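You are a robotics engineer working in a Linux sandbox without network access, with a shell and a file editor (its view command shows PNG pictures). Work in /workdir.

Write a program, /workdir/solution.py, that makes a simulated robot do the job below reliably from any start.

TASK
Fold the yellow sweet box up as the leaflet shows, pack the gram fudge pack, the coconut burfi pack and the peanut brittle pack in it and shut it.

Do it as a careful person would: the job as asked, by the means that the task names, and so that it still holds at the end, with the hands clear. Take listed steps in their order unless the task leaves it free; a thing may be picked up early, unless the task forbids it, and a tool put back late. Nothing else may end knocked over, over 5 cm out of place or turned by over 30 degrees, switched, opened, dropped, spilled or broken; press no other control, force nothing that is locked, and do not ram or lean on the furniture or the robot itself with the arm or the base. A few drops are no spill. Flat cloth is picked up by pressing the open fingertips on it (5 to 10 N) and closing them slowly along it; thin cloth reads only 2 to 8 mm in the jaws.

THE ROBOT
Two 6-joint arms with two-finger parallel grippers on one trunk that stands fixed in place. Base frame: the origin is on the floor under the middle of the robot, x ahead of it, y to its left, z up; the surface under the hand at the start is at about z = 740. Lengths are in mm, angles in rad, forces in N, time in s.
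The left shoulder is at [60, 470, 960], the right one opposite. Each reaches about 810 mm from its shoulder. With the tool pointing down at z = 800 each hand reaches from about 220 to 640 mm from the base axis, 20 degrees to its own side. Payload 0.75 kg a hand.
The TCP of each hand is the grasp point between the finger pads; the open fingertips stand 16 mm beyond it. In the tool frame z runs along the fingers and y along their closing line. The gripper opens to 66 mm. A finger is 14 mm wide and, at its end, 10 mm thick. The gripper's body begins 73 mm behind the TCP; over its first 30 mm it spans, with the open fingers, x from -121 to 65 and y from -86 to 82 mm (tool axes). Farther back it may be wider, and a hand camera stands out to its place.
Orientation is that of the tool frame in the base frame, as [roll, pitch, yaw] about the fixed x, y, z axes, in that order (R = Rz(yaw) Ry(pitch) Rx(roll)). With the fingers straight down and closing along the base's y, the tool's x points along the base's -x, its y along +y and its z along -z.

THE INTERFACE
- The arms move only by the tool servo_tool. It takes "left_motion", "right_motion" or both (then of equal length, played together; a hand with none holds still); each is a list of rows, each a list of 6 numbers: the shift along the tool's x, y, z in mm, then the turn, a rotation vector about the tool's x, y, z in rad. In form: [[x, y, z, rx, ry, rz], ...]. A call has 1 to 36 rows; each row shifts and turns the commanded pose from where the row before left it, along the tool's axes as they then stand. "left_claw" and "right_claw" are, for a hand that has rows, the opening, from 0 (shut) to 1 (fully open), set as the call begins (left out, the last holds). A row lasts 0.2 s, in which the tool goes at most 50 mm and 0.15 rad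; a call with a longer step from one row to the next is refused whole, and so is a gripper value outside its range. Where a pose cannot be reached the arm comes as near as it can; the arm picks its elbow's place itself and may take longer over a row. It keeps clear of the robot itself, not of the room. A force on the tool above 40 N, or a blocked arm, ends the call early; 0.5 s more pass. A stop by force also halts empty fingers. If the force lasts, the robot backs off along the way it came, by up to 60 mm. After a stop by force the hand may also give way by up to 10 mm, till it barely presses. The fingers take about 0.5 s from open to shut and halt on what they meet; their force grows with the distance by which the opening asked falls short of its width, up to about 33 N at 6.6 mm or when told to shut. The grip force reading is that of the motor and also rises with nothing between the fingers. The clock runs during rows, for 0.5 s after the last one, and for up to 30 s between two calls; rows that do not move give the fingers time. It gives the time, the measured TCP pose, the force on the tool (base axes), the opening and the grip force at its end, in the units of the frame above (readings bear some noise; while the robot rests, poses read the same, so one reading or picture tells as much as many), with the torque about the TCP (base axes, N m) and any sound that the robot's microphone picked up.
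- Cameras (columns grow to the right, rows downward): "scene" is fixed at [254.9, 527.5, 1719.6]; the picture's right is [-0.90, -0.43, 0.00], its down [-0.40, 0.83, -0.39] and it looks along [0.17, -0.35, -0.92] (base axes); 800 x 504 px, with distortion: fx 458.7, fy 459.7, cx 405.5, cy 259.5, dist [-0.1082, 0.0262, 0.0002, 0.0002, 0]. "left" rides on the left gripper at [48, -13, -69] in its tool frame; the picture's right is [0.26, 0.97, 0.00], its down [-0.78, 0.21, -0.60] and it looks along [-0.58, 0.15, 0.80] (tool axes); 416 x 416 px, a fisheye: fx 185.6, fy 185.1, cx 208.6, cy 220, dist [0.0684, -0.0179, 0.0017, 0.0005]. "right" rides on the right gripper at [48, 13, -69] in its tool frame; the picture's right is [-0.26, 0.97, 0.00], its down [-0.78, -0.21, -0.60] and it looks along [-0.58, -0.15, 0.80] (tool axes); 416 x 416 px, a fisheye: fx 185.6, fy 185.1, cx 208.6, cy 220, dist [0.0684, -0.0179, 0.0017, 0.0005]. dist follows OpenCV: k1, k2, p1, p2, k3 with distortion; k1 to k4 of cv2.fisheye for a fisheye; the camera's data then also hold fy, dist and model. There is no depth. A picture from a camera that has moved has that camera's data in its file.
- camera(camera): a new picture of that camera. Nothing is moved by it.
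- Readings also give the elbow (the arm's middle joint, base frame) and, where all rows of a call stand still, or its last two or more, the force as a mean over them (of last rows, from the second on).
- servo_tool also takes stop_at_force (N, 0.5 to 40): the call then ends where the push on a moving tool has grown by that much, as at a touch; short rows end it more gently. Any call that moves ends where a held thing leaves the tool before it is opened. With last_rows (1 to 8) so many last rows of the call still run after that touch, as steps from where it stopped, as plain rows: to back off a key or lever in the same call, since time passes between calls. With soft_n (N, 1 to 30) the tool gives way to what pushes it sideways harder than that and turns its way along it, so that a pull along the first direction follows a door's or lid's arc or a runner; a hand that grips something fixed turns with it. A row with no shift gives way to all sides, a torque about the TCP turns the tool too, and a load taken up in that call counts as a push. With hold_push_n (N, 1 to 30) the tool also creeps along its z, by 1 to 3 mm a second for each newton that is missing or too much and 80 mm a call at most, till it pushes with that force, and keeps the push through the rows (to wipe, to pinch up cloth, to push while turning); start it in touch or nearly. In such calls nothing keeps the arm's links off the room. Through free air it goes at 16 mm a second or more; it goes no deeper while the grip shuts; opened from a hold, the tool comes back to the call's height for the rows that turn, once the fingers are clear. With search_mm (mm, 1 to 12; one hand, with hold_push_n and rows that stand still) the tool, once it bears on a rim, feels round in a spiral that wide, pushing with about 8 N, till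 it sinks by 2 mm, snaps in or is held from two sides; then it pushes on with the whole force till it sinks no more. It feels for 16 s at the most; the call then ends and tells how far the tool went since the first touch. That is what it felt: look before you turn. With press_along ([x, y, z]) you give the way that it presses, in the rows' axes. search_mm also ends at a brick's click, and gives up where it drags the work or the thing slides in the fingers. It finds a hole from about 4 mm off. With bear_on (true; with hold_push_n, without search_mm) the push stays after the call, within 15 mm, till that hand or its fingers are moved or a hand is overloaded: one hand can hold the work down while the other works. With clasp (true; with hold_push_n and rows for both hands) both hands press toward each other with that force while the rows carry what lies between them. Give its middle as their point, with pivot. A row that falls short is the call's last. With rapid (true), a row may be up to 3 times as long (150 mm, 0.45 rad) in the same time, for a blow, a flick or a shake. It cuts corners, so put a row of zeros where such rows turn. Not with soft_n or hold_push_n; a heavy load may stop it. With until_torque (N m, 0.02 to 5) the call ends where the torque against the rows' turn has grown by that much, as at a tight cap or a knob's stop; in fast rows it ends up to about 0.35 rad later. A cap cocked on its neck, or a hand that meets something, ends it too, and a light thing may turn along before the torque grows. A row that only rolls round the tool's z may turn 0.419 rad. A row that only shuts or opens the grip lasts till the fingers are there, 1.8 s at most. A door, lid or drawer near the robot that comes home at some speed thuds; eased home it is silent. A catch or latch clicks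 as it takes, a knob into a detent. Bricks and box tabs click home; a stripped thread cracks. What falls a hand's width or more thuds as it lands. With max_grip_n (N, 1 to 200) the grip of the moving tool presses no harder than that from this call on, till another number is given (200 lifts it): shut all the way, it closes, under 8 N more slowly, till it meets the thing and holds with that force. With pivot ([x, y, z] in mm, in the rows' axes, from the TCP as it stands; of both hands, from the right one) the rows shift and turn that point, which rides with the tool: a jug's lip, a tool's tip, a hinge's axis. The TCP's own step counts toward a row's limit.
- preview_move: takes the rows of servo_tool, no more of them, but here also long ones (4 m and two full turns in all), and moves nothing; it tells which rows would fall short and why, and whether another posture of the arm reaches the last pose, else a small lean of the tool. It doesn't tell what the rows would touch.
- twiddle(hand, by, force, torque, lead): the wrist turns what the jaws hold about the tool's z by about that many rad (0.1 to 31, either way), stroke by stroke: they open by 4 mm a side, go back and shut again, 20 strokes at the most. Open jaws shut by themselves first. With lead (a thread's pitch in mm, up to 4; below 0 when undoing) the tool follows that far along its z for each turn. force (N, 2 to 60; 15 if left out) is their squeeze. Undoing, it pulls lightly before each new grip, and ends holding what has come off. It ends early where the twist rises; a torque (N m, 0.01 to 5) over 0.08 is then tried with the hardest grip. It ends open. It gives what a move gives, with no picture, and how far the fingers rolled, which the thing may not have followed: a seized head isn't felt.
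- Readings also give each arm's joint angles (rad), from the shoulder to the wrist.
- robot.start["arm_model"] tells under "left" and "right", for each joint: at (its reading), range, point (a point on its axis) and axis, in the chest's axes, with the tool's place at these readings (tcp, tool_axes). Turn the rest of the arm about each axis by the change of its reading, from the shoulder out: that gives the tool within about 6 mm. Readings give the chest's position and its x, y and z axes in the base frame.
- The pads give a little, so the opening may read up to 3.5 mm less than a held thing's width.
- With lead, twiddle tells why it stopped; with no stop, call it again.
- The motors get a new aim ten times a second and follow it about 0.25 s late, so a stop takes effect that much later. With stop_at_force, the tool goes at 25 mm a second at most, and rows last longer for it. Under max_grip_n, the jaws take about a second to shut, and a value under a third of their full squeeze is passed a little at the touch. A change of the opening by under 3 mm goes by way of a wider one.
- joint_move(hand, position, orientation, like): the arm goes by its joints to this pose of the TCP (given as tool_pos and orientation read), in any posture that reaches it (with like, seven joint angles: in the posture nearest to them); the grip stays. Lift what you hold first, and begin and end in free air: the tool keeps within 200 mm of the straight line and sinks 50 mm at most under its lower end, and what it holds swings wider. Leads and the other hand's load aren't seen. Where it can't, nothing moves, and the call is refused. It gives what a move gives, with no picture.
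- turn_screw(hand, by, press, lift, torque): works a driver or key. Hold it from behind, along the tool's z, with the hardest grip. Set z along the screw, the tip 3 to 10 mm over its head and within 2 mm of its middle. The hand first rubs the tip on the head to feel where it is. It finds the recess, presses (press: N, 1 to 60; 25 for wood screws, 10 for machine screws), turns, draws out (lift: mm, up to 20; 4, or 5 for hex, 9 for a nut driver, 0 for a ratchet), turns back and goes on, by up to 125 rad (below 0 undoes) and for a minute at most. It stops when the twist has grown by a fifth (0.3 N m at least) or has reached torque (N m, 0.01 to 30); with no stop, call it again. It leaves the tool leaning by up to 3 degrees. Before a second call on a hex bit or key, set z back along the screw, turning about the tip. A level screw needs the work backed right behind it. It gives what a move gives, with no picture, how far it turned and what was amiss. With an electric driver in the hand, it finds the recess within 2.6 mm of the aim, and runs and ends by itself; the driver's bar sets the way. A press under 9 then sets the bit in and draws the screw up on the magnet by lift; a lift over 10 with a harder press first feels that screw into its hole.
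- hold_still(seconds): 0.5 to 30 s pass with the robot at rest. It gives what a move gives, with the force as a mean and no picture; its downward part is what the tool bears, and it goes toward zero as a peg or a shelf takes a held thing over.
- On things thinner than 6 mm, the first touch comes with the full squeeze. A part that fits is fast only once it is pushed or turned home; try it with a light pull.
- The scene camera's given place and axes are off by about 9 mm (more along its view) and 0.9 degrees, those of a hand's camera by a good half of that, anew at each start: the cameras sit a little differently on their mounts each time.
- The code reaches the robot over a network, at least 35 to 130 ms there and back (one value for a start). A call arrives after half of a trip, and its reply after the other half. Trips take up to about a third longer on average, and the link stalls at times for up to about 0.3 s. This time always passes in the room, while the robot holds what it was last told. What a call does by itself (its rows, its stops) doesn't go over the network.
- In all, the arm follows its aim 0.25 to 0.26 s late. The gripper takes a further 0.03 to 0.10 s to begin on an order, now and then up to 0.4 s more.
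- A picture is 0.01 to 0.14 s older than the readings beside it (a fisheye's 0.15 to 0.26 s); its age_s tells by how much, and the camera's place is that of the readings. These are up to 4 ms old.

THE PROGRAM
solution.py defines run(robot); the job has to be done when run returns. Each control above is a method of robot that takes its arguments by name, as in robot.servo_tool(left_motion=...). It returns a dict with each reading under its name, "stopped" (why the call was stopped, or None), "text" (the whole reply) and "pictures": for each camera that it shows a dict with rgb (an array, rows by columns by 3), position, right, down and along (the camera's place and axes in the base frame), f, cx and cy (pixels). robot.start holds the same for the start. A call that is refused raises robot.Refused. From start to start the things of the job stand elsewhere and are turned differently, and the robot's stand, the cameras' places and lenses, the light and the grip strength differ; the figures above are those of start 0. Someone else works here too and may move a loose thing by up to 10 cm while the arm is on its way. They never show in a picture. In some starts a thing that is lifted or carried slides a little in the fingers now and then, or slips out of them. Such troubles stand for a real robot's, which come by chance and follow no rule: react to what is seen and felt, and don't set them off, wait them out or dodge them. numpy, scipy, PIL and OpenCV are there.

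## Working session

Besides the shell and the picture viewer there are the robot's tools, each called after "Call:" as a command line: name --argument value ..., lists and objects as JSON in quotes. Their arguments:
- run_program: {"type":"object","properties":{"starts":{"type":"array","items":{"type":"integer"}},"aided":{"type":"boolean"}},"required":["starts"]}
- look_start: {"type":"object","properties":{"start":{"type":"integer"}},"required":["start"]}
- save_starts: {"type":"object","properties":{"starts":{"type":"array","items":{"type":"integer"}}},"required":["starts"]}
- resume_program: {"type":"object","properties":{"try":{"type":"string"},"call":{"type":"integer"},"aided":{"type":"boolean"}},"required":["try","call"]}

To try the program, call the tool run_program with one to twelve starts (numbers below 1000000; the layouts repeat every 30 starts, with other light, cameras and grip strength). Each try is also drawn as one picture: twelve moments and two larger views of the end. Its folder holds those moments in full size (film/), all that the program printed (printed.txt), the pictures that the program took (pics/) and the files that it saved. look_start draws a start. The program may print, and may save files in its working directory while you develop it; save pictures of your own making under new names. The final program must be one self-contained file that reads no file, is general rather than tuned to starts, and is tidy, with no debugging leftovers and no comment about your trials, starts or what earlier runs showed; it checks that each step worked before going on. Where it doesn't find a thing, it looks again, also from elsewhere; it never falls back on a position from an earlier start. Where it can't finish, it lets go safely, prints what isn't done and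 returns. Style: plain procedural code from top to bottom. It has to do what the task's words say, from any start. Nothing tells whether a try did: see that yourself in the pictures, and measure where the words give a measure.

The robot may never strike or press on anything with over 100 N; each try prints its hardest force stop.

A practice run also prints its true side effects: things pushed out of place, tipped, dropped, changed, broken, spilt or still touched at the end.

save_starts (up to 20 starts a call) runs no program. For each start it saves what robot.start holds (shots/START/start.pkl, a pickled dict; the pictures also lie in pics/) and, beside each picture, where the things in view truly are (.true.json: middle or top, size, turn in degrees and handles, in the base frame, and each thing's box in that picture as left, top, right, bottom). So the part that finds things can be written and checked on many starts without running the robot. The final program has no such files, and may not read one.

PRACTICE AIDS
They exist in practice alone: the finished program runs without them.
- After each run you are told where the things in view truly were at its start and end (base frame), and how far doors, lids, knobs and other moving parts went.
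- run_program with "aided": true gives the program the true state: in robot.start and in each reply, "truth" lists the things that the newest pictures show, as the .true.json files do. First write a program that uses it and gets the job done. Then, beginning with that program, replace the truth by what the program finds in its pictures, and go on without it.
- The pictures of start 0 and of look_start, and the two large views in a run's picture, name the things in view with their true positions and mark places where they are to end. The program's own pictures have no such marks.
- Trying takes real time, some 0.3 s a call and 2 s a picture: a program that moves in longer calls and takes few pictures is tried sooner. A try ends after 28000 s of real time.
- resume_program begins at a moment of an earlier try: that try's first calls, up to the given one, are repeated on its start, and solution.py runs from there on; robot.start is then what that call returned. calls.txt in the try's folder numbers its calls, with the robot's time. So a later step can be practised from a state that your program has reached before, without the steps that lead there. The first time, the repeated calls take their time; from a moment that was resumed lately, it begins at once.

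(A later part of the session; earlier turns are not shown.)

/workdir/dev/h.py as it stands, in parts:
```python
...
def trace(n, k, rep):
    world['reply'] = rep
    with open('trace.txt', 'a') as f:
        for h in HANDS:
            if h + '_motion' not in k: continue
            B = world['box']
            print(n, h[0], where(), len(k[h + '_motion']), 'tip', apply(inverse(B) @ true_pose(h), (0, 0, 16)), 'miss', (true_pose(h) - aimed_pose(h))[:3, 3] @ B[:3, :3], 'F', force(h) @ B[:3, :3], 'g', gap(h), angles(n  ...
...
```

```bash
cd /workdir; cat > dev/rolls2.py <<'E'
import re,sys
for run in sys.argv[1:]:
    lines=open(f'/workdir/runs/{run}/trace.txt').read().split('\n')
    last=-9; out=[]
    for l in lines:
        p=l.split()
        if len(p)<4 or p[1]!='l' or 'roll_side' not in p[2] or 'observe' in p[2]: continue
        n=int(p[0])
        if n>last+3: out.append([])
        last=n
        tip=[float(x) for x in re.search(r'tip \[(.*?)\]',l).group(1).split()]
        miss=[float(x) for x in re.search(r'miss \[(.*?)\]',l).group(1).split()]
        g=float(re.search(r' g ([\d.-]+)',l).group(1))
        s='l' if tip[0]<0 else 'r'
        def a(k):
            m=re.search(r' %s=(-?\d+)'%k,l); return int(m.group(1)) if m else 0
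        out[-1].append((n,g,a(s+'o'),a(s+'t'),a(s+'i'),a('f'),a(s+'fe'),a(s+'be'),miss[0]*(1 if s=='l' else -1),miss[2],s))
    for r in out[:]:
        k=next(i for i,x in enumerate(r) if x[1]<60 and i>2)
        if r[0][4]>60: continue
        print(run[-7:],r[0][0],r[0][10],'t%d'%r[0][3],' | '.join('%d %d/%d f%d e%d,%d m%.0f,%.0f'%x[2:10] for x in r[k-1:k+3]),'=> %d'%r[-1][2])
E
python3 dev/rolls2.py 069_start{15,23,24,12,20,22,27,5,9} $(cd runs; ls -d 064_start*) | cut -c1-220
```

```text
start15 422 l t45 91 45/29 f83 e98,99 m-0,-1 | 96 53/41 f78 e115,123 m3,2 | 94 45/56 f77 e110,114 m3,7 | 94 49/52 f77 e105,112 m3,7 => 54
start23 408 l t41 91 41/31 f86 e94,92 m-1,5 | 95 52/36 f80 e116,121 m2,5 | 94 57/42 f80 e112,116 m2,7 | 94 49/56 f80 e110,114 m2,12 => 53
start24 466 l t46 90 46/31 f86 e92,92 m-1,3 | 94 54/34 f80 e110,116 m1,5 | 93 56/45 f80 e108,113 m1,6 | 93 49/59 f79 e106,111 m1,10 => 53
start24 748 r t51 90 51/30 f86 e96,90 m-1,0 | 90 62/37 f85 e96,97 m1,3 | 90 71/43 f85 e96,94 m0,2 | 90 77/48 f85 e95,90 m1,2 => 90
start12 508 l t42 90 43/36 f88 e91,90 m-0,3 | 91 52/41 f88 e106,97 m0,5 | 90 60/48 f88 e101,95 m0,4 | 90 60/47 f88 e93,90 m-2,10 => 90
start12 714 r t47 90 47/33 f85 e96,90 m-0,1 | 90 60/40 f85 e96,90 m2,4 | 90 68/44 f85 e96,90 m2,3 | 90 74/51 f85 e95,90 m2,3 => 90
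start20 602 l t54 90 54/30 f88 e90,91 m-2,2 | 90 67/34 f88 e94,92 m-1,1 | 90 73/37 f88 e92,91 m-1,2 | 90 81/43 f88 e90,91 m-1,3 => 90
start20 791 r t53 90 53/28 f85 e95,92 m-1,2 | 90 63/34 f85 e95,96 m2,5 | 90 70/38 f85 e95,94 m2,5 | 90 79/44 f85 e95,92 m1,5 => 90
start22 384 l t45 90 46/31 f87 e95,94 m-1,0 | 91 60/38 f87 e103,97 m-1,3 | 90 66/44 f87 e97,94 m-0,2 | 91 76/48 f87 e98,95 m-1,3 => 90
start22 573 r t50 90 50/28 f85 e97,90 m-1,-2 | 90 62/36 f85 e97,101 m1,2 | 90 71/42 f85 e97,96 m1,-0 | 90 77/44 f85 e97,91 m1,2 => 90
start27 435 l t54 90 54/30 f89 e90,90 m0,2 | 90 62/32 f89 e99,94 m0,5 | 90 72/38 f89 e96,94 m-0,4 | 90 74/39 f89 e90,90 m-3,9 => 90
start27 630 r t50 90 50/29 f85 e97,90 m0,-2 | 90 66/37 f85 e97,90 m2,0 | 90 72/40 f85 e97,90 m2,1 | 90 79/47 f85 e94,90 m1,0 => 90
_start5 471 l t52 90 52/33 f89 e92,90 m-2,1 | 91 61/36 f89 e102,96 m-1,4 | 90 71/42 f89 e99,94 m-2,3 | 90 79/48 f89 e94,92 m-2,3 => 90
_start5 676 r t0 90 7/54 f85 e99,90 m-0,1 | 90 14/87 f85 e99,95 m2,5 | 90 10/101 f85 e99,91 m3,4 | 90 8/117 f85 e93,90 m2,3 => 0
_start9 376 l t44 90 44/31 f86 e92,92 m-1,3 | 91 55/36 f85 e103,101 m-0,6 | 91 66/46 f85 e96,95 m-0,3 | 91 72/49 f85 e94,93 m0,4 => 90
_start9 549 r t0 90 -6/5 f85 e98,90 m-0,1 | 90 -5/-16 f85 e98,92 m3,5 | 90 0/-11 f85 e98,95 m3,9 | 90 0/-4 f85 e98,95 m2,12 => 0
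_start1 480 l t43 90 43/31 f86 e93,92 m-0,2 | 91 56/37 f86 e103,100 m-0,4 | 91 64/43 f86 e98,96 m0,4 | 91 72/48 f86 e96,94 m-0,4 => 90
_start1 671 r t45 90 45/32 f85 e94,90 m0,2 | 90 60/40 f85 e99,90 m2,3 | 90 68/44 f85 e99,90 m2,3 | 90 73/52 f85 e98,90 m2,3 => 90
start13 404 l t44 90 44/33 f86 e91,91 m-1,2 | 93 56/38 f82 e113,115 m1,4 | 92 61/45 f82 e107,108 m0,7 | 92 54/59 f82 e105,106 m0,9 => 90
start13 595 r t49 90 49/27 f85 e98,92 m-1,2 | 91 60/33 f85 e98,98 m1,5 | 90 67/37 f85 e98,95 m1,5 | 90 75/43 f85 e98,95 m0,6 => 90
start14 527 l t42 90 42/30 f86 e90,91 m-1,3 | 92 59/40 f85 e106,105 m-1,2 | 91 69/50 f85 e95,95 m-1,2 | 91 73/49 f85 e97,97 m-0,4 => 90
start14 724 r t28 90 29/41 f85 e90,90 m-0,-0 | 90 41/54 f85 e93,99 m1,4 | 90 47/66 f85 e93,97 m1,4 | 90 50/69 f85 e93,95 m2,4 => 0
start16 427 l t34 90 34/34 f84 e91,92 m-1,5 | 92 50/46 f82 e100,103 m-0,4 | 91 55/50 f82 e96,98 m0,6 | 91 61/55 f82 e97,100 m-0,7 => 90
start16 663 r t46 90 46/35 f85 e91,92 m0,0 | 90 58/41 f85 e99,95 m2,3 | 90 66/46 f85 e99,92 m2,2 | 87 72/52 f85 e92,94 m0,2 => 90
start17 378 l t45 90 45/30 f88 e0,90 m-2,4 | 91 56/33 f88 e0,96 m-1,7 | 90 66/40 f88 e0,95 m-1,5 | 90 74/44 f88 e0,95 m-1,6 => 90
start17 569 r t47 90 47/31 f85 e90,90 m-0,1 | 90 61/35 f85 e92,95 m1,3 | 90 67/39 f85 e92,94 m0,4 | 90 76/46 f85 e92,92 m1,4 => 90
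start19 379 l t44 90 44/32 f88 e96,93 m-2,1 | 91 66/46 f88 e106,97 m-3,-1 | 91 69/49 f88 e102,95 m-2,1 | 90 75/54 f88 e99,94 m-2,2 => 90
start19 573 r t29 90 29/40 f85 e90,90 m-0,4 | 90 42/54 f85 e91,93 m3,7 | 90 50/66 f85 e91,91 m2,6 | 90 52/70 f85 e91,90 m3,6 => 0
start25 450 l t36 90 37/32 f84 e91,91 m-0,2 | 92 51/42 f81 e105,108 m0,4 | 92 60/56 f81 e100,102 m-0,3 | 91 62/59 f81 e94,94 m-0,3 => 53
start26 494 l t52 90 52/30 f88 e91,90 m-1,1 | 90 63/33 f88 e99,95 m-1,4 | 90 75/41 f88 e92,91 m-1,2 | 90 80/42 f88 e91,90 m-3,6 => 90
start26 686 r t42 90 42/32 f85 e90,90 m-1,3 | 90 55/39 f85 e93,98 m2,7 | 90 62/44 f85 e93,97 m2,7 | 90 68/48 f85 e93,97 m1,7 => 90
_start4 502 l t36 91 36/34 f85 e93,93 m-1,1 | 92 52/45 f85 e106,106 m-1,3 | 91 59/51 f85 e103,103 m-1,4 | 91 64/55 f85 e102,103 m-0,6 => 90
_start4 696 r t44 90 44/33 f85 e90,90 m-0,-0 | 90 61/41 f85 e99,95 m2,2 | 90 67/45 f85 e99,93 m2,2 | 90 73/51 f85 e97,92 m2,2 => 90
start51 397 l t47 90 47/32 f89 e93,91 m-2,2 | 91 57/36 f88 e104,97 m-2,6 | 90 68/43 f88 e101,95 m-2,4 | 90 73/46 f88 e96,94 m-1,4 => 90
start51 589 r t48 90 48/33 f85 e91,92 m-1,-1 | 90 66/41 f85 e93,99 m2,3 | 90 74/49 f85 e93,93 m2,1 | 89 78/48 f85 e93,93 m1,5 => 90
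_start6 501 l t6 92 11/45 f72 e96,99 m0,4 | 94 18/78 f73 e103,111 m2,4 | 93 17/91 f73 e99,105 m2,5 | 91 13/109 f73 e92,92 m1,4 => 58
```

```bash
cd /workdir; for r in 069_start23 069_start2 069_start5; do echo == $r; grep -E 'crease_wall_top' runs/$r/trace.txt | grep -v observe | grep -v settle | sed -E 's/  */ /g; s/\[ /[/g; s/ \]/]/g; s/ [a-z_>]*>([a-z_]*) / \1 /; s/ g [0-9.-]* / /; s/ (lw|rfe|rbe|lid)=-[0-9]*//g' | cut -c1-170 | awk 'NR>15 && NR<38'; done
```

```text
== 069_start23
451 l crease_wall_top 3 tip [-144.2 -26. 65.6] miss [-1.6 -0.6 -1.4] F [-3.4 -8.9 8.3] lo=52 lt=44 li=70 lfe=90 lbe=87 | box [452, 248, 741] yaw -90 tilt 0
452 l press 2 tip [-142.6 -24.4 65.9] miss [-0. 1. -1.1] F [-5.9 -4.8 9.2] lo=54 lt=51 li=63 lfe=90 lbe=89 | box [452, 248, 741] yaw -90 tilt 0
453 l crease_wall_top 4 tip [-128.8 -25.1 74.2] miss [2.3 0.2 0.6] F [-2.6 -0.3 -3.7] lo=66 lt=46 li=60 lfe=90 lbe=89 | box [452, 248, 741] yaw -90 tilt 0
454 l press 2 tip [-130. -25.1 73.6] miss [1.3 0.3 0.2] F [-0.6 -0.5 -5.4] lo=65 lt=44 li=60 lfe=90 lbe=89 | box [452, 248, 741] yaw -90 tilt 0
455 l crease_wall_top 4 tip [-116.1 -24.5 79.] miss [2.9 0.8 0.9] F [-1.3 0.8 -5.8] f=87 lo=75 lt=44 li=60 lfe=90 lbe=89 | box [452, 248, 741] yaw -90 tilt 0
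456 l press 2 tip [-118.3 -23. 79.2] miss [0.8 2.2 1.1] F [-0.6 1.3 -4.3] f=87 lo=55 lt=41 li=61 lfe=90 lbe=89 | box [452, 248, 741] yaw -90 tilt 0
457 l crease_wall_top 4 tip [-103.5 -24.6 81.8] miss [2.6 0.6 1.1] F [-1.5 -3.1 -2.1] f=87 lo=55 lt=41 li=66 lfe=90 lbe=89 | box [452, 248, 741] yaw -90 tilt 0
458 l press 2 tip [-105.3 -23.9 81.7] miss [1. 1.3 1.1] F [-0.2 -1.9 -2.] f=87 lo=54 lt=41 li=67 lfe=90 lbe=89 | box [452, 248, 741] yaw -90 tilt 0
459 l crease_wall_top 4 tip [-90.5 -24.3 80.9] miss [2.7 1. -0.2] F [-4.4 -6.4 1.2] f=87 lo=57 lt=41 li=71 lfe=90 lbe=89 | box [452, 248, 741] yaw -90 tilt 0
460 l press 2 tip [-91.3 -23.9 81.] miss [2. 1.4 -0.1] F [-0.1 -1.8 3.6] f=87 lo=57 lt=41 li=71 lfe=90 lbe=89 | box [452, 248, 741] yaw -90 tilt 0
461 l press 2 tip [-91.6 -25.7 79.7] miss [1.7 -0.3 -1.4] F [-0.2 3.8 3.] f=87 lo=56 lt=41 li=72 lfe=90 lbe=89 | box [452, 248, 741] yaw -90 tilt 0
462 l crease_wall_top 3 tip [-91.8 -26.3 82.] miss [1.7 -1. -0.3] F [3.3 5.5 -6.4] f=87 lo=53 lt=41 li=72 lfe=90 lbe=90 | box [452, 248, 741] yaw -90 tilt 0
463 l press 3 tip [-93.5 -29.2 78.8] miss [-0. -3.7 -3.4] F [0.2 0.8 4.7] f=87 lo=53 lt=42 li=74 lfe=90 lbe=91 | box [452, 248, 741] yaw -90 tilt 0
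464 l crease_wall_top 3 tip [-89. -29.3 78.2] miss [2.3 -3.9 -2.2] F [-3.9 -8.8 7.8] f=87 lo=57 lt=41 li=74 lfe=90 lbe=98 | box [452, 248, 741] yaw -90 tilt 0
465 l press 2 tip [-89.1 -29.4 78.] miss [2.2 -3.9 -2.4] F [-0.3 -0.5 9.2] f=87 lo=57 lt=41 li=74 lfe=90 lbe=98 | box [452, 248, 741] yaw -90 tilt 0
466 l crease_wall_top 1 tip [-88.1 -29.4 77.7] miss [2. -3.9 -0.6] F [-1.9 -6. 13.8] f=87 lo=58 lt=41 li=74 lfe=90 lbe=101 | box [452, 248, 741] yaw -90 tilt 0
467 l press 2 tip [-86.7 -29.4 77.1] miss [3.3 -3.9 -1.2] F [0.9 1.2 14.5] f=87 lo=59 lt=41 li=74 lfe=90 lbe=103 | box [452, 248, 741] yaw -90 tilt 0
468 l crease_wall_top 1 tip [-86.8 -29.3 77.] miss [2.9 -3.9 -0.3] F [0.2 -2.7 15.6] f=87 lo=59 lt=41 li=74 lfe=89 lbe=103 | box [452, 248, 741] yaw -90 tilt 0
470 l press 5 tip [-84.9 -22.8 81.] miss [4.8 2.3 3.6] F [0.7 -0. -6.4] f=87 lo=56 lt=39 li=76 lfe=91 lbe=92 | box [452, 248, 741] yaw -90 tilt 0
471 l crease_wall_top 3 tip [-86.8 -23.2 150.2] miss [2.9 1.9 2.8] F [1.4 -0.4 -5.8] lo=53 lt=39 li=73 lfe=91 | box [452, 248, 741] yaw -90 tilt 0
534 l swing 29 tip [-188. -50.5 124.2] miss [1.8 1. -1.8] F [0.4 1.6 4.5] lo=53 lt=39 li=72 lfe=90 lbe=87 | box [456, 248, 741] yaw -90 tilt 0
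535 l crease_wall_top 3 tip [-148.5 -29.6 72.8] miss [0.7 -0.9 -1.] F [0. -6.8 3.4] lo=53 lt=39 li=72 lfe=90 lbe=87 | box [456, 248, 741] yaw -90 tilt 0
== 069_start2
470 l crease_wall_top 3 tip [-91.7 -32.7 76.7] miss [-0.1 -7.1 -3.6] F [-4.9 -7.7 3.9] f=86 lo=52 lt=33 li=84 lfe=92 lbe=93 | box [459, 298, 741] yaw -92 tilt 0
471 l press 2 tip [-90.4 -32.9 76.2] miss [1.1 -7.3 -4.1] F [-3.5 -0.3 9.1] f=86 lo=53 lt=33 li=84 lfe=99 lbe=100 | box [459, 298, 741] yaw -92 tilt 0
472 l crease_wall_top 1 tip [-89.8 -33. 76.2] miss [0.5 -7.4 -1.9] F [-5. -4.2 13.9] f=86 lo=54 lt=33 li=84 lfe=103 lbe=104 | box [459, 298, 741] yaw -92 tilt 0
473 l press 2 tip [-89.1 -32.6 75.9] miss [1.1 -7. -2.3] F [-3.9 -3.5 13.] f=86 lo=54 lt=33 li=84 lfe=107 lbe=108 | box [459, 298, 741] yaw -92 tilt 0
474 l crease_wall_top 1 tip [-88.8 -32.5 75.7] miss [1.2 -6.8 -1.5] F [-3.9 -4. 21.6] f=86 lo=54 lt=33 li=84 lfe=109 lbe=109 | box [459, 298, 741] yaw -92 tilt 0
476 l press 5 tip [-89.7 -26.3 78.6] miss [0.3 -1.1 1.3] F [-0. 0.1 -5.7] f=87 lo=53 lt=33 li=84 lfe=90 lbe=92 | box [460, 298, 741] yaw -92 tilt 0
477 l crease_wall_top 3 tip [-90.3 -24. 146.2] miss [-0.3 1.2 -1.2] F [0.4 -0.5 -7.8] lo=51 lt=33 li=82 lfe=88 lbe=90 | box [460, 298, 741] yaw -92 tilt 0
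527 l swing 27 tip [-192.7 -51.6 122.5] miss [1.3 -0.1 -0.5] F [0.6 2.3 2.] lo=51 lt=31 li=82 lfe=88 lbe=88 | box [461, 295, 741] yaw -92 tilt 0
528 l crease_wall_top 3 tip [-150.3 -28.9 72.3] miss [1.3 -0.2 0.2] F [2.6 -7.8 3.8] lo=51 lt=31 li=82 lfe=88 lbe=88 | box [461, 295, 741] yaw -92 tilt 0
532 l crease_wall_top 3 tip [-146.5 -27.7 62.6] miss [-0.7 -2.3 -2.] F [-0. -8.2 6.] lo=51 lt=31 li=82 lfe=88 lbe=88 | box [461, 295, 741] yaw -92 tilt 0
533 l press 2 tip [-145.2 -26.7 62.9] miss [0.5 -1.3 -1.7] F [-4.3 -5.4 8.] lo=52 lt=37 li=80 lfe=88 lbe=88 | box [461, 295, 741] yaw -92 tilt 0
534 l crease_wall_top 5 tip [-131. -25.4 72.2] miss [2.9 -0. 0.] F [-3.5 8.6 -3.6] lo=64 lt=38 li=76 lfe=88 lbe=88 | box [461, 295, 741] yaw -92 tilt 0
535 l press 2 tip [-132.2 -25.8 71.9] miss [1.9 -0.4 -0.2] F [-4.1 9.1 -4.] lo=63 lt=36 li=76 lfe=88 lbe=88 | box [461, 295, 741] yaw -92 tilt 0
536 l crease_wall_top 5 tip [-119.6 -25.8 76.4] miss [1.4 -0.4 -1.] F [-3.8 5.7 -1.5] f=86 lo=72 lt=36 li=76 lfe=88 lbe=88 | box [461, 295, 741] yaw -92 tilt 0
537 l press 2 tip [-120.9 -25.6 76.2] miss [0.3 -0.2 -1.2] F [-1.8 8.5 -2.7] f=86 lo=72 lt=36 li=76 lfe=88 lbe=88 | box [461, 295, 741] yaw -92 tilt 0
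538 l crease_wall_top 5 tip [-107.5 -26.1 79.6] miss [-0. -0.8 -0.9] F [-1.4 2.1 -5.1] f=86 lo=81 lt=36 li=76 lfe=88 lbe=88 | box [461, 295, 741] yaw -92 tilt 0
539 l press 2 tip [-108.9 -25.9 80.2] miss [-1.4 -0.7 -0.3] F [1.1 1. -5.3] f=86 lo=54 lt=33 li=76 lfe=88 lbe=88 | box [461, 295, 741] yaw -92 tilt 0
540 l crease_wall_top 5 tip [-96.5 -28.8 76.1] miss [-2.9 -3.3 -4.9] F [-3.5 -7.7 2.3] f=86 lo=56 lt=34 li=83 lfe=92 lbe=91 | box [461, 295, 741] yaw -92 tilt 0
541 l press 2 tip [-96.5 -28.8 76.] miss [-2.9 -3.2 -5.] F [-0.7 -6.7 4.1] f=86 lo=56 lt=34 li=83 lfe=92 lbe=91 | box [461, 295, 741] yaw -92 tilt 0
542 l press 2 tip [-93.8 -29.7 75.7] miss [-0.2 -4.1 -5.3] F [-3.3 2.4 5.8] f=86 lo=58 lt=33 li=83 lfe=101 lbe=100 | box [461, 295, 741] yaw -92 tilt 0
543 l crease_wall_top 3 tip [-92.1 -30.1 77.9] miss [1.6 -4.5 -4.2] F [2.1 10. -4.3] f=86 lo=53 lt=33 li=82 lfe=88 lbe=90 | box [461, 295, 741] yaw -92 tilt 0
544 l press 3 tip [-92.3 -32.5 76.3] miss [1.4 -6.8 -5.8] F [-1.4 1.2 5.2] f=86 lo=53 lt=33 li=83 lfe=88 lbe=90 | box [460, 295, 741] yaw -91 tilt 0
== 069_start5
718 l crease_wall_top 3 tip [140.7 -13.6 66.7] miss [0.9 -1.6 0.7] F [2.9 -2.3 5.4] f=85 lo=90 lt=96 li=84 lfe=90 lbe=90 ro=51 rt=33 ri=79 rfe=89 rbe=88 | box [363, 196, 
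719 l press 2 tip [141.1 -13.7 65.8] miss [1.2 -1.6 -0.2] F [9.2 -3.8 9.9] f=85 lo=90 lt=96 li=84 lfe=90 lbe=90 ro=50 rt=44 ri=73 rfe=88 rbe=88 | box [363, 196, 741] yaw 
720 l crease_wall_top 4 tip [125. -13.4 74.6] miss [-4.2 -1.4 2.6] F [6.6 -8.7 1.7] f=85 lo=90 lt=96 li=84 lfe=90 lbe=90 ro=63 rt=44 ri=70 rfe=97 rbe=88 | box [363, 196, 
721 l press 2 tip [125.2 -13.4 74.6] miss [-4. -1.3 2.7] F [4.3 -8.7 0.] f=85 lo=90 lt=96 li=84 lfe=90 lbe=90 ro=63 rt=43 ri=70 rfe=97 rbe=88 | box [363, 196, 741] yaw 64
722 l crease_wall_top 4 tip [114.1 -13.5 78.3] miss [-3.6 -1.3 2.3] F [3.8 -8. -0.5] f=85 lo=90 lt=96 li=84 lfe=90 lbe=90 ro=72 rt=42 ri=71 rfe=98 rbe=88 | box [363, 196,
723 l press 2 tip [115. -13.4 78.4] miss [-2.8 -1.2 2.3] F [1.2 -9.1 -1.1] f=85 lo=90 lt=96 li=84 lfe=90 lbe=90 ro=72 rt=40 ri=71 rfe=98 rbe=88 | box [363, 196, 741] yaw 
724 l crease_wall_top 4 tip [102.9 -13.4 80.1] miss [-2.8 -1.2 1.7] F [3.2 -9.6 2.9] f=85 lo=90 lt=96 li=84 lfe=90 lbe=90 ro=81 rt=41 ri=72 rfe=99 rbe=89 | box [363, 196,
725 l press 2 tip [105. -13.4 79.9] miss [-0.8 -1.2 1.5] F [1.3 -5.5 -0.2] f=85 lo=90 lt=96 li=84 lfe=90 lbe=90 ro=79 rt=40 ri=72 rfe=98 rbe=89 | box [363, 196, 741] yaw 
726 l crease_wall_top 4 tip [92.6 -12.5 80.7] miss [-1. -0.4 1.9] F [1.5 1. -2.5] f=85 lo=90 lt=96 li=84 lfe=90 lbe=90 ro=88 rt=40 ri=73 rfe=98 rbe=89 | box [363, 196, 74
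727 l press 2 tip [95.6 -11.2 80.7] miss [1.9 0.8 1.9] F [0.2 3.5 -2.5] f=85 lo=90 lt=96 li=84 lfe=90 lbe=90 ro=63 rt=34 ri=74 rfe=98 rbe=89 | box [363, 196, 741] yaw 64 
728 l press 2 tip [89.2 -11.5 80.9] miss [-4.4 0.5 2.1] F [0.6 -6.3 1.5] f=85 lo=90 lt=96 li=84 lfe=90 lbe=90 ro=61 rt=34 ri=77 rfe=98 rbe=88 | box [363, 196, 741] yaw 64
729 l crease_wall_top 3 tip [90.3 -12.4 81.4] miss [-3.2 -0.3 1.4] F [-0.7 -7.4 -1.8] f=85 lo=90 lt=96 li=84 lfe=90 lbe=90 ro=56 rt=34 ri=78 rfe=98 rbe=88 | box [363, 196
730 l press 3 tip [92.8 -8.7 76.4] miss [-0.6 3.1 -3.6] F [-1.1 -2.7 7.3] f=85 lo=90 lt=96 li=84 lfe=90 lbe=90 ro=53 rt=34 ri=83 rfe=98 rbe=88 | box [363, 196, 741] yaw 6
731 l crease_wall_top 3 tip [92.5 -8.8 76.] miss [0.9 3.1 -2.1] F [3.2 10.7 15.2] f=85 lo=90 lt=96 li=84 lfe=90 lbe=90 ro=53 rt=34 ri=83 rfe=98 rbe=90 | box [363, 196, 74
732 l press 2 tip [91.3 -8.9 76.] miss [-0.3 3. -2.1] F [3.4 6.5 16.1] f=85 lo=90 lt=96 li=84 lfe=90 lbe=90 ro=54 rt=34 ri=83 rfe=104 rbe=100 | box [363, 196, 741] yaw 64
733 l crease_wall_top 1 tip [90.5 -9. 75.9] miss [0.3 2.9 -0.1] F [4.8 2.2 19.8] f=85 lo=90 lt=96 li=84 lfe=90 lbe=90 ro=55 rt=34 ri=83 rfe=107 rbe=104 | box [363, 196, 7
734 l press 2 tip [89.7 -9.1 75.7] miss [-0.5 2.8 -0.3] F [5.5 8. 21.9] f=85 lo=90 lt=96 li=84 lfe=90 lbe=90 ro=55 rt=34 ri=83 rfe=111 rbe=110 | box [363, 196, 741] yaw 6
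735 l crease_wall_top 1 tip [89. -9. 75.6] miss [-0.9 2.9 0.6] F [6.4 10.5 21.5] f=85 lo=90 lt=96 li=84 lfe=90 lbe=90 ro=56 rt=34 ri=83 rfe=114 rbe=114 | box [363, 196, 7
737 l press 5 tip [89.8 -11.8 77.6] miss [-0.3 0.2 2.6] F [-0.1 5. -2.1] f=86 lo=90 lt=96 li=84 lfe=90 lbe=90 ro=55 rt=33 ri=83 rfe=107 rbe=100 | box [363, 196, 741] yaw 
738 l crease_wall_top 3 tip [91.8 -10.7 142.2] miss [1.7 1.3 -2.8] F [-0.5 0.6 -6.9] f=86 lo=90 lt=96 li=84 lfe=90 lbe=90 lw=90 rt=33 ri=79 rfe=99 | box [363, 196, 741] y
784 l swing 21 tip [187. -14.3 130.6] miss [0.4 -2.3 -0.5] F [6.9 -12.9 -3.5] f=85 b=88 lo=90 lt=96 li=84 lfe=90 lbe=90 lw=90 rt=31 ri=79 | box [363, 193, 741] yaw 64 til
785 l crease_wall_top 3 tip [146.9 -15.3 75.9] miss [1.2 -3.2 1.7] F [2.3 -2.5 3.5] f=85 lo=90 lt=96 li=84 lfe=90 lbe=90 ro=51 rt=31 ri=79 rfe=88 rbe=88 | box [363, 193, 
```

```bash
cd /workdir; cat src/d_box.py
```

```text
# ---------------------------------------------------------------- the box as a chain of panels

def side_panels(side, s):
    corners = {
        "outer": [(97, -62.2), (169.5, -62.2), (169.5, 62.2), (97, 62.2)],
        "top": [(169.5, -59), (175.3, -59), (175.3, 59), (169.5, 59)],
        "inner": [(175.3, -59), (245.7, -56), (245.7, 56), (175.3, 59)],
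        "front ear": [(94.1, -131.7), (128, -129.5), (151.2, -114.5), (151.2, -66), (94.1, -63.5)],
        "back ear": [(94.1, 63.5), (151.2, 66), (151.2, 115), (128, 130), (94.1, 132)],
        "wing": [(87.5, 137), (98, 137), (110, 141.5), (126.5, 153.5), (151.9, 185), (151.9, 226), (87.5, 249)]}
    parents = {"outer": "floor", "top": side + " outer", "inner": side + " top", "front ear": "front",
               "back ear": "back", "wing": "lid"}
    return {side + " " + name: (parents[name], (s * points[0][0], 0), (s, 0), np.array(points)[::s] * [s, 1])
            for name, points in corners.items()}


# name: parent, a point of the crease, the way the flat panel points from it, corners on the flat blank
PANELS = {
    "floor": (None, (0, 0), (1, 0), np.array([(-97, -61), (97, -61), (97, 61), (-97, 61)])),
    "front": ("floor", (0, -61), (0, -1), np.array([(-94.1, -133.2), (94.1, -133.2), (94.1, -61), (-94.1, -61)])),
    "back": ("floor", (0, 61), (0, 1), np.array([(-94.1, 61), (94.1, 61), (94.1, 133.8), (-94.1, 133.8)])),
    "lid": ("back", (0, 133.8), (0, 1), np.array([(-87.5, 133.8), (87.5, 133.8), (87.5, 253.6), (-87.5, 253.6)])),
    "tuck": ("lid", (0, 253.6), (0, 1), np.array([
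        (-83.7, 253.6), (83.7, 253.6), (83.7, 300), (79.5, 310.5), (73.5, 316.5), (63, 321.2), (-63, 321.2),
        (-73.5, 316.5), (-79.5, 310.5), (-83.7, 300)])),
    **side_panels("left", -1), **side_panels("right", 1)}


NAMES = list(PANELS)
CREASES = NAMES[1:]
FLAT = dict.fromkeys(CREASES, 0.0)
PARENTS = [NAMES.index(PANELS[name][0]) for name in CREASES]
QUARTER_TURNS = np.array([[turn_about(np.r_[point, CARD / 2], (out[1], -out[0], 0), a) for a in (90, -90)]
                          for _, point, out, _ in map(PANELS.get, CREASES)])


def panel_poses(box, angles):
    """For each panel, the pose that takes it from the flat blank to where it is."""
    angles, (plus, minus) = np.reshape(angles, (-1, 1, 1)), np.moveaxis(QUARTER_TURNS, 1, 0)
    turns = cosd(angles) * np.eye(4) + sind(angles) * (plus - minus) / 2 + (1 - cosd(angles)) * (plus + minus) / 2
    poses = [box]
    for parent, turn in zip(PARENTS, turns):
        poses.append(poses[parent] @ turn)
    return np.array(poses)


def crease(name, along=0.0, **folds):
    """A frame on a crease: x the way the unfolded panel points, z to its inner side.

    It lies at the blank's coordinate along; folds replace the angles last seen."""
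    parent, point, out, _ = PANELS[name]
    point, out = np.r_[point + along * np.abs(out[::-1]), CARD / 2], np.r_[out, 0.0]
    frame = pose(point, np.column_stack([out, np.cross(UP, out), UP]))
    return panel_poses(world["box"], [folds.get(n, world["fold"][n]) for n in CREASES])[NAMES.index(parent)] @ frame


def folded(frame, degrees):
    return frame @ pose(axes=rot_y(-np.radians(degrees)))
```

```bash
cd /workdir; grep -E "^[0-9]|STOP" runs/069_start11/log.txt | sed -n 5,30p | cut -c1-220; grep -E 'overfold_front' runs/069_start11/trace.txt | grep -v observe | sed -E 's/  */ /g; s/\[ /[/g; s/ \]/]/g; s/ [a-z_>]*>([a-z_]*) / \1 /; s/ g [0-9.-]* / /; s/ (lw|rbe|lid|lbe)=-[0-9]*//g' | cut -c1-170 | head -30
```

```text
05 c159 t290 overfold_back_wall (328 301 -88) b=90 lbe=-40 lw=-3 rbe=-38 A 0.98 ERR 1 2 -0
  STOP 179 row 14 (right hand): the force on the tool passed its limit at 40 N  raise_walls>move_box>slide_toward>slide
06 c191 t335 slide_toward (393 310 -88) b=88 lbe=-39 rbe=-39 A 0.98 ERR -0 1 0
07 c223 t376 slide_toward (431 311 -86) b=88 lbe=-39 lw=-3 rbe=-39 A 0.98 ERR -0 2 0
08 c238 t395 hold_box (430 308 -87) b=88 lbe=-39 lw=-3 rbe=-39 A 0.98 ERR 0 2 0
09 c258 t430 lift_front_wall (454 309 -92) f=10 b=88 lbe=-39 rbe=-37 A 0.98 ERR -1 2 -0
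10 c273 t467 overfold_front_wall (454 308 -92) f=11 b=88 lbe=-39 lw=-3 rfe=4 rbe=-38 A 0.98 ERR 1 2 -0
11 c306 t511 slide_toward (450 312 -90) f=10 b=88 lbe=-39 rfe=4 rbe=-38 A 0.98 ERR -0 2 -0
12 c336 t550 slide_toward (445 311 -88) f=11 b=88 lbe=-39 lw=-3 rfe=4 rbe=-38 A 0.98 ERR -1 2 0
13 c351 t569 hold_box (443 305 -89) f=12 b=88 lbe=-39 lw=-4 rbe=-39 A 0.98 ERR -0 1 -0
14 c366 t606 overfold_front_wall (443 304 -89) f=11 b=88 lbe=-40 lw=-3 rfe=4 rbe=-38 A 0.98 ERR 0 1 -0
15 c381 t646 overfold_front_wall (442 304 -89) f=11 b=88 lbe=-39 lw=-4 rbe=-39 A 0.98 ERR 0 2 -0
16 c396 t685 overfold_front_wall (442 303 -89) f=11 b=88 lbe=-39 lw=-3 rfe=3 rbe=-39 A 0.98 ERR 0 2 -0
17 c429 t730 slide_toward (457 310 -87) f=11 b=88 lbe=-39 lw=-4 rbe=-38 A 0.98 ERR -0 2 -0
18 c442 t747 hold_box (455 306 -87) f=12 b=88 lbe=-39 lw=-4 rbe=-39 A 0.98 ERR -0 2 1
19 c457 t785 overfold_front_wall (499 302 -96) f=51 b=88 lbe=-39 lw=-4 rbe=-37 A 0.98 ERR 1 2 1
259 l swing 6 tip [57.6 -164. 73.3] miss [-2.1 -7. 0.3] F [-5.5 -6.7 1.5] f=12 b=88 | box [452, 309, 741] yaw -91 tilt 0
260 l overfold_front_wall 3 tip [59.2 -163.1 5.3] miss [-0.7 -6.1 2.3] F [2.4 2.1 3.1] f=12 b=88 | box [452, 309, 741] yaw -91 tilt 0
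261 l overfold_front_wall 21 tip [59.4 -35.5 23.6] miss [-0.4 -5. -0.7] F [1.5 3.6 3.6] f=12 b=88 | box [452, 309, 741] yaw -91 tilt 0
262 l press 5 tip [53.6 -48.4 10.8] miss [-5.9 -17.1 -13.4] F [1.7 2.4 2.9] f=12 b=88 | box [452, 309, 741] yaw -91 tilt 0
264 l press 5 tip [58.9 -36. 23.1] miss [-0.9 -5.5 -1.2] F [-1.3 -2.5 -6.] f=12 b=88 | box [452, 309, 741] yaw -91 tilt 0
265 l overfold_front_wall 13 tip [59.7 -108.7 127.2] miss [-0.2 -7.1 -2.1] F [0.3 -0.9 -5.9] f=12 b=88 | box [452, 309, 741] yaw -91 tilt 0
352 l swing 7 tip [54.1 -160.8 71.3] miss [-5.7 -4.1 -1.7] F [-5.7 -6.2 1.5] f=12 b=88 | box [441, 305, 741] yaw -88 tilt 0
353 l overfold_front_wall 3 tip [57.4 -162.1 3.5] miss [-2.4 -5.4 0.5] F [2.9 1.9 2.8] f=12 b=88 | box [441, 305, 741] yaw -88 tilt 0
354 l overfold_front_wall 21 tip [59. -36.2 23.5] miss [-0.8 -5.7 -0.8] F [1.5 2. 4.2] f=12 b=88 | box [441, 305, 741] yaw -88 tilt 0
355 l press 5 tip [52.7 -48. 10.7] miss [-6.8 -16.8 -13.5] F [2.4 3. 2.2] f=12 b=88 | box [441, 305, 741] yaw -88 tilt 0
357 l press 5 tip [59. -36.7 24.3] miss [-0.8 -6.2 -0.1] F [-1.7 -1.9 -6.] f=12 b=88 | box [440, 305, 741] yaw -88 tilt 0
358 l overfold_front_wall 13 tip [59.6 -109.2 129.4] miss [-0.1 -7.6 0.1] F [-1.5 -0.9 -6.] f=12 b=88 | box [440, 305, 741] yaw -88 tilt 0
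367 l swing 7 tip [55. -162.1 70.3] miss [-4.7 -5.1 -2.7] F [-7. -6. 2.2] f=12 b=88 | box [440, 305, 741] yaw -88 tilt 0
368 l overfold_front_wall 3 tip [57.9 -163. 1.7] miss [-1.9 -6.1 -1.4] F [2.5 2.3 3.] f=12 b=88 | box [440, 305, 741] yaw -88 tilt 0
369 l overfold_front_wall 21 tip [60. -35.4 24.1] miss [0.2 -4.9 -0.2] F [1.4 2.4 3.9] f=12 b=88 | box [440, 304, 741] yaw -88 tilt 0
370 l press 5 tip [52.7 -47.9 11.3] miss [-6.8 -16.8 -12.9] F [1.2 1.6 2.7] f=12 b=88 | box [440, 304, 741] yaw -88 tilt 0
372 l press 5 tip [59.1 -36.1 23.8] miss [-0.7 -5.7 -0.5] F [-2. -1.9 -4.8] f=12 b=88 | box [440, 304, 741] yaw -88 tilt 0
373 l overfold_front_wall 13 tip [60.3 -108.4 128.5] miss [0.5 -6.8 -0.8] F [-0.7 -1.5 -6.2] f=12 b=88 | box [440, 304, 741] yaw -88 tilt 0
382 l swing 7 tip [57.5 -161.9 71.5] miss [-2.2 -5.1 -1.5] F [-6.8 -5.5 1.7] f=12 b=88 | box [440, 304, 741] yaw -88 tilt 0
383 l overfold_front_wall 3 tip [58.7 -161.1 2.6] miss [-1. -4.4 -0.4] F [2.3 2.6 3.1] f=12 b=88 | box [440, 304, 741] yaw -88 tilt 0
384 l overfold_front_wall 21 tip [58.6 -34.8 24.] miss [-1.2 -4.3 -0.4] F [1.6 2.2 3.8] f=12 b=88 | box [440, 304, 741] yaw -88 tilt 0
385 l press 5 tip [52.4 -47.8 10.1] miss [-7.1 -16.6 -14.1] F [1.7 2.9 2.2] f=12 b=88 | box [440, 304, 741] yaw -88 tilt 0
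387 l press 5 tip [57.9 -36.6 23.9] miss [-1.9 -6.1 -0.4] F [-0.7 -1.5 -5.4] f=12 b=88 | box [440, 304, 741] yaw -88 tilt 0
388 l overfold_front_wall 13 tip [60.1 -108.1 129.3] miss [0.4 -6.6 0.] F [-1.9 -1.3 -6.5] f=12 b=88 | box [440, 304, 741] yaw -88 tilt 0
443 l swing 7 tip [57. -161.4 72.1] miss [-2.6 -4.9 -0.9] F [-6.7 -6.2 1.1] f=12 b=87 | box [453, 306, 741] yaw -87 tilt 0
444 l overfold_front_wall 3 tip [59.6 -161.9 3.1] miss [-0.3 -5.5 0.1] F [3.3 3. 3.5] f=12 b=87 | box [453, 306, 741] yaw -87 tilt 0
445 l overfold_front_wall 21 tip [61.1 -32.1 31.2] miss [1.1 -1.9 6.9] F [0.2 0.5 14.8] f=98 b=88 | box [496, 303, 741] yaw -96 tilt 0
446 l press 5 tip [52.7 -47.9 9.9] miss [-6.7 -16.8 -14.3] F [1.7 1.2 3.6] f=89 b=88 | box [496, 303, 741] yaw -96 tilt 0
448 l press 5 tip [56.8 -39.4 20.3] miss [-2.9 -8.8 -4.] F [-2.7 -4. -7.1] f=97 b=88 ro=-4 rt=3 ri=4 | box [496, 303, 756] yaw -96 tilt 3
449 l overfold_front_wall 13 tip [59.2 -107.2 128.4] miss [-0.5 -5.7 -0.9] F [-0.7 -1.2 -6.3] f=51 | box [496, 303, 741] yaw -96 tilt 0
```

```bash
cd /workdir; ./tr 069_start11 222 258 190 | sed -E 's/ (lw|rbe|lid|lbe)=-[0-9]*//g'; grep -E "^place|^cal" runs/069_start11/log.txt; ./tr 069_start11 428 449 190 | sed -E 's/ (lw|rbe|lid|lbe)=-[0-9]*//g'
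```

```text
224 r swing 3 tip [242. -17.6 67.6] miss [-2.2 -2.5 6.7] F [-12.6 10.5 -4.7] g 65.8 | box [429, 311, 741] yaw -86 tilt 0
225 r set_down 3 tip [217.9 -0.7 22.3] miss [-2.6 -4.3 10.4] F [15.5 -11.9 3.] g 65.8 | box [429, 311, 741] yaw -86 tilt 0
226 r settle 1 tip [219.2 2.8 11.8] miss [-1.4 -0.6 0.1] F [14.6 -13.1 4.5] g 65.8 | box [429, 311, 741] yaw -86 tilt 0
227 r settle 1 tip [220.4 4. 9.5] miss [-0.2 0.6 -2.3] F [-16.2 13. -5.6] g 65.8 | box [429, 311, 741] yaw -86 tilt 0
228 r settle 1 tip [221.1 4.5 9.4] miss [0.4 1. -2.4] F [-17.5 13.5 -8.2] g 65.8 | box [429, 311, 741] yaw -86 tilt 0
229 r set_down 2 tip [220.8 4.2 9.] miss [0.2 0.8 3.2] F [13. -9.7 5.3] g 65.8 | box [429, 311, 741] yaw -86 tilt 0
230 r press 6 tip [224.5 1.5 4.] miss [3.6 -1.7 -1.6] F [-9.5 7.6 16.4] g 66.0 | box [427, 309, 741] yaw -86 tilt 0
239 l swing 8 tip [81.9 -153.4 63.5] miss [-3.8 -4.1 -1.9] F [-6.6 -5.2 1.7] g 0.0 b=88 | box [427, 308, 741] yaw -86 tilt 0
240 l set_down 3 tip [84.6 -153.6 6.] miss [-1.2 -4.3 -0.3] F [3.2 1.9 4.3] g 0.0 b=88 | box [427, 308, 741] yaw -86 tilt 0
241 l settle 1 tip [84. -151.4 3.8] miss [-1.8 -2.2 -2.5] F [-3.7 -5. 4.] g 0.0 b=88 | box [427, 308, 741] yaw -86 tilt 0
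242 l settle 1 tip [85. -148.9 6.7] miss [-1. 0.3 0.4] F [-1.6 -2.1 -6.5] g 0.0 b=88 | box [427, 308, 741] yaw -86 tilt 0
243 l set_down 2 tip [84.7 -148.7 0.4] miss [-1.2 0.5 0.1] F [-7.8 -7. 7.4] g 0.0 b=88 | box [427, 308, 741] yaw -86 tilt 0
244 l press 2 tip [84.7 -148.6 0.2] miss [-1.3 0.7 -0.1] F [-1. -2.4 7.9] g 0.0 b=88 | box [427, 308, 741] yaw -86 tilt 0
245 l press 2 tip [85. -146.1 0.3] miss [-1. 2.9 0.] F [2.2 -7.9 5.9] g 0.0 b=88 | box [427, 308, 741] yaw -86 tilt 0
246 l lift_edge 5 tip [82. -141.2 0.3] miss [-3.8 -0.1 1.] F [-6.8 -19.6 13.7] g 0.0 b=88 | box [429, 308, 741] yaw -87 tilt 0
247 l lift_edge 25 tip [80.6 -104.7 56.3] miss [-5.3 10.9 2.5] F [-0.9 -2.8 -6.6] g 0.0 f=12 b=88 | box [452, 309, 741] yaw -91 tilt 0
249 l crease_up 5 tip [87.9 -155.3 57.] miss [1.8 2.8 1.7] F [7.9 6.7 -3.5] g 0.0 f=12 b=88 | box [452, 309, 741] yaw -91 tilt 0
250 l crease_up 4 tip [85.6 -159.6 146.2] miss [-0.4 -1.4 0.9] F [-1.1 -2. -5.8] g 0.0 f=12 b=88 | box [452, 309, 741] yaw -91 tilt 0
cal {'scene': 1, 'left': 9, 'right': 6} cpu 5 L [ 1.5  0.   0.1 -3.2 -1.5  1.1] R [ 0.   0.5  0.2 -2.1  0.4 -2.8]
place [ 308.4  235.3 -101.8] edge 0.0 leaflet 687.5 basket 693.6 true [307.0, 236.0, 741.0] -101.0
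430 r swing 3 tip [240. -19.3 66.7] miss [-5.5 -2.6 7.] F [-15.4 12. -3.5] g 66.0 | box [455, 311, 741] yaw -86 tilt 0
431 r set_down 3 tip [214.1 -1.8 23.8] miss [-6.5 -5.2 11.7] F [14.7 -13.3 3.1] g 66.0 | box [455, 311, 741] yaw -86 tilt 0
432 r settle 1 tip [220.4 4.2 12.1] miss [-0.4 0.8 0.1] F [8.8 -9. 4.1] g 66.0 | box [455, 311, 741] yaw -86 tilt 0
433 r set_down 2 tip [220.8 4. 7.1] miss [-0. 0.6 1.1] F [13.2 -11.5 5.] g 66.0 | box [455, 311, 741] yaw -86 tilt 0
434 r press 6 tip [223.8 1. 3.9] miss [2.7 -2.3 -1.9] F [-20.2 15.7 16.2] g 65.9 | box [453, 308, 741] yaw -87 tilt 0
443 l swing 7 tip [57. -161.4 72.1] miss [-2.6 -4.9 -0.9] F [-6.7 -6.2 1.1] g 0.0 f=12 b=87 | box [453, 306, 741] yaw -87 tilt 0
444 l overfold_front_wall 3 tip [59.6 -161.9 3.1] miss [-0.3 -5.5 0.1] F [3.3 3. 3.5] g 0.0 f=12 b=87 | box [453, 306, 741] yaw -87 tilt 0
445 l overfold_front_wall 21 tip [61.1 -32.1 31.2] miss [1.1 -1.9 6.9] F [0.2 0.5 14.8] g 0.0 f=98 b=88 | box [496, 303, 741] yaw -96 tilt 0
446 l press 5 tip [52.7 -47.9 9.9] miss [-6.7 -16.8 -14.3] F [1.7 1.2 3.6] g 0.0 f=89 b=88 | box [496, 303, 741] yaw -96 tilt 0
448 l press 5 tip [56.8 -39.4 20.3] miss [-2.9 -8.8 -4.] F [-2.7 -4. -7.1] g 0.0 f=97 b=88 ro=-4 rt=3 ri=4 | box [496, 303, 756] yaw -96 tilt 3
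449 l overfold_front_wall 13 tip [59.2 -107.2 128.4] miss [-0.5 -5.7 -0.9] F [-0.7 -1.2 -6.3] g 0.0 f=51 | box [496, 303, 741] yaw -96 tilt 0
```

```bash
cd /workdir; for d in runs/06[0-9]_start*; do [ -f $d/log.txt ] || continue; awk -v d=$d '/^[0-9]/{ gsub(/[()]/,""); f=0; for(i=8;i<=NF;i++){ if($i=="A")break; if($i ~ /^f=/) f=substr($i,3)}; if ($4=="lift_front_wall"||$4=="overfold_front_wall") s=s sprintf(" %s[dx%d dyaw%d f%d]", substr($4,1,2), $5-x, $7-yaw, f); x=$5; yaw=$7} END{if(s!="")print d, s}' $d/log.txt; done | sed 's/runs.//'
```

```text
060_start0  li[dx12 dyaw-3 f15] ov[dx3 dyaw-1 f91]
060_start10  li[dx5 dyaw-1 f23] ov[dx5 dyaw-1 f92]
060_start21  li[dx17 dyaw-4 f20] ov[dx2 dyaw-1 f92]
061_start0  li[dx13 dyaw-3 f13] ov[dx4 dyaw-1 f91]
061_start10  li[dx2 dyaw-1 f22] ov[dx17 dyaw-3 f82] ov[dx26 dyaw-6 f85]
061_start16  li[dx-1 dyaw0 f0] li[dx0 dyaw-1 f0] li[dx0 dyaw0 f0] li[dx14 dyaw-3 f14] ov[dx7 dyaw-1 f90]
061_start18  li[dx8 dyaw-2 f24] ov[dx1 dyaw-1 f92]
061_start21  li[dx15 dyaw-3 f22] ov[dx2 dyaw-1 f92]
061_start25  li[dx14 dyaw-4 f20] ov[dx3 dyaw0 f93]
061_start3  li[dx13 dyaw-3 f21] ov[dx3 dyaw0 f91]
061_start8  li[dx23 dyaw-5 f10] ov[dx7 dyaw-2 f89]
064_start1  li[dx11 dyaw-3 f12] ov[dx4 dyaw-1 f88]
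064_start13  li[dx6 dyaw-1 f23] ov[dx4 dyaw-1 f88]
064_start14  li[dx28 dyaw-6 f12] ov[dx8 dyaw-2 f88]
064_start16  li[dx18 dyaw-4 f12] ov[dx8 dyaw-1 f85]
064_start17  li[dx13 dyaw-3 f19] ov[dx2 dyaw-1 f90]
064_start19  li[dx16 dyaw-4 f21] ov[dx0 dyaw0 f88]
064_start25  li[dx16 dyaw-4 f11] ov[dx11 dyaw-2 f86]
064_start26  li[dx19 dyaw-4 f12] ov[dx20 dyaw-4 f81] ov[dx1 dyaw-1 f89]
064_start4  li[dx7 dyaw-2 f20] ov[dx4 dyaw-1 f88]
064_start51  li[dx17 dyaw-4 f20] ov[dx3 dyaw-1 f89]
064_start6  li[dx20 dyaw-4 f21] ov[dx2 dyaw-1 f88]
069_start11  li[dx24 dyaw-5 f10] ov[dx0 dyaw0 f11] ov[dx0 dyaw0 f11] ov[dx-1 dyaw0 f11] ov[dx0 dyaw0 f11] ov[dx44 dyaw-9 f51]
069_start12  li[dx12 dyaw-3 f22] ov[dx24 dyaw-5 f75] ov[dx1 dyaw0 f88]
069_start15  li[dx10 dyaw-2 f23] ov[dx14 dyaw-3 f81] ov[dx1 dyaw0 f88]
069_start2  li[dx17 dyaw-4 f12] ov[dx7 dyaw-1 f88]
069_start20  li[dx8 dyaw-2 f23] ov[dx1 dyaw0 f89]
069_start22  li[dx16 dyaw-4 f19] ov[dx4 dyaw-1 f89]
069_start23  li[dx16 dyaw-4 f23] ov[dx2 dyaw0 f88]
069_start24  li[dx18 dyaw-4 f13] ov[dx5 dyaw-1 f87]
069_start27  li[dx16 dyaw-3 f20] ov[dx4 dyaw-1 f90]
069_start5  li[dx17 dyaw-4 f13] ov[dx6 dyaw-1 f90]
069_start7  li[dx13 dyaw-3 f21] ov[dx2 dyaw-1 f90]
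069_start9  li[dx14 dyaw-3 f21] ov[dx3 dyaw-1 f88]
```

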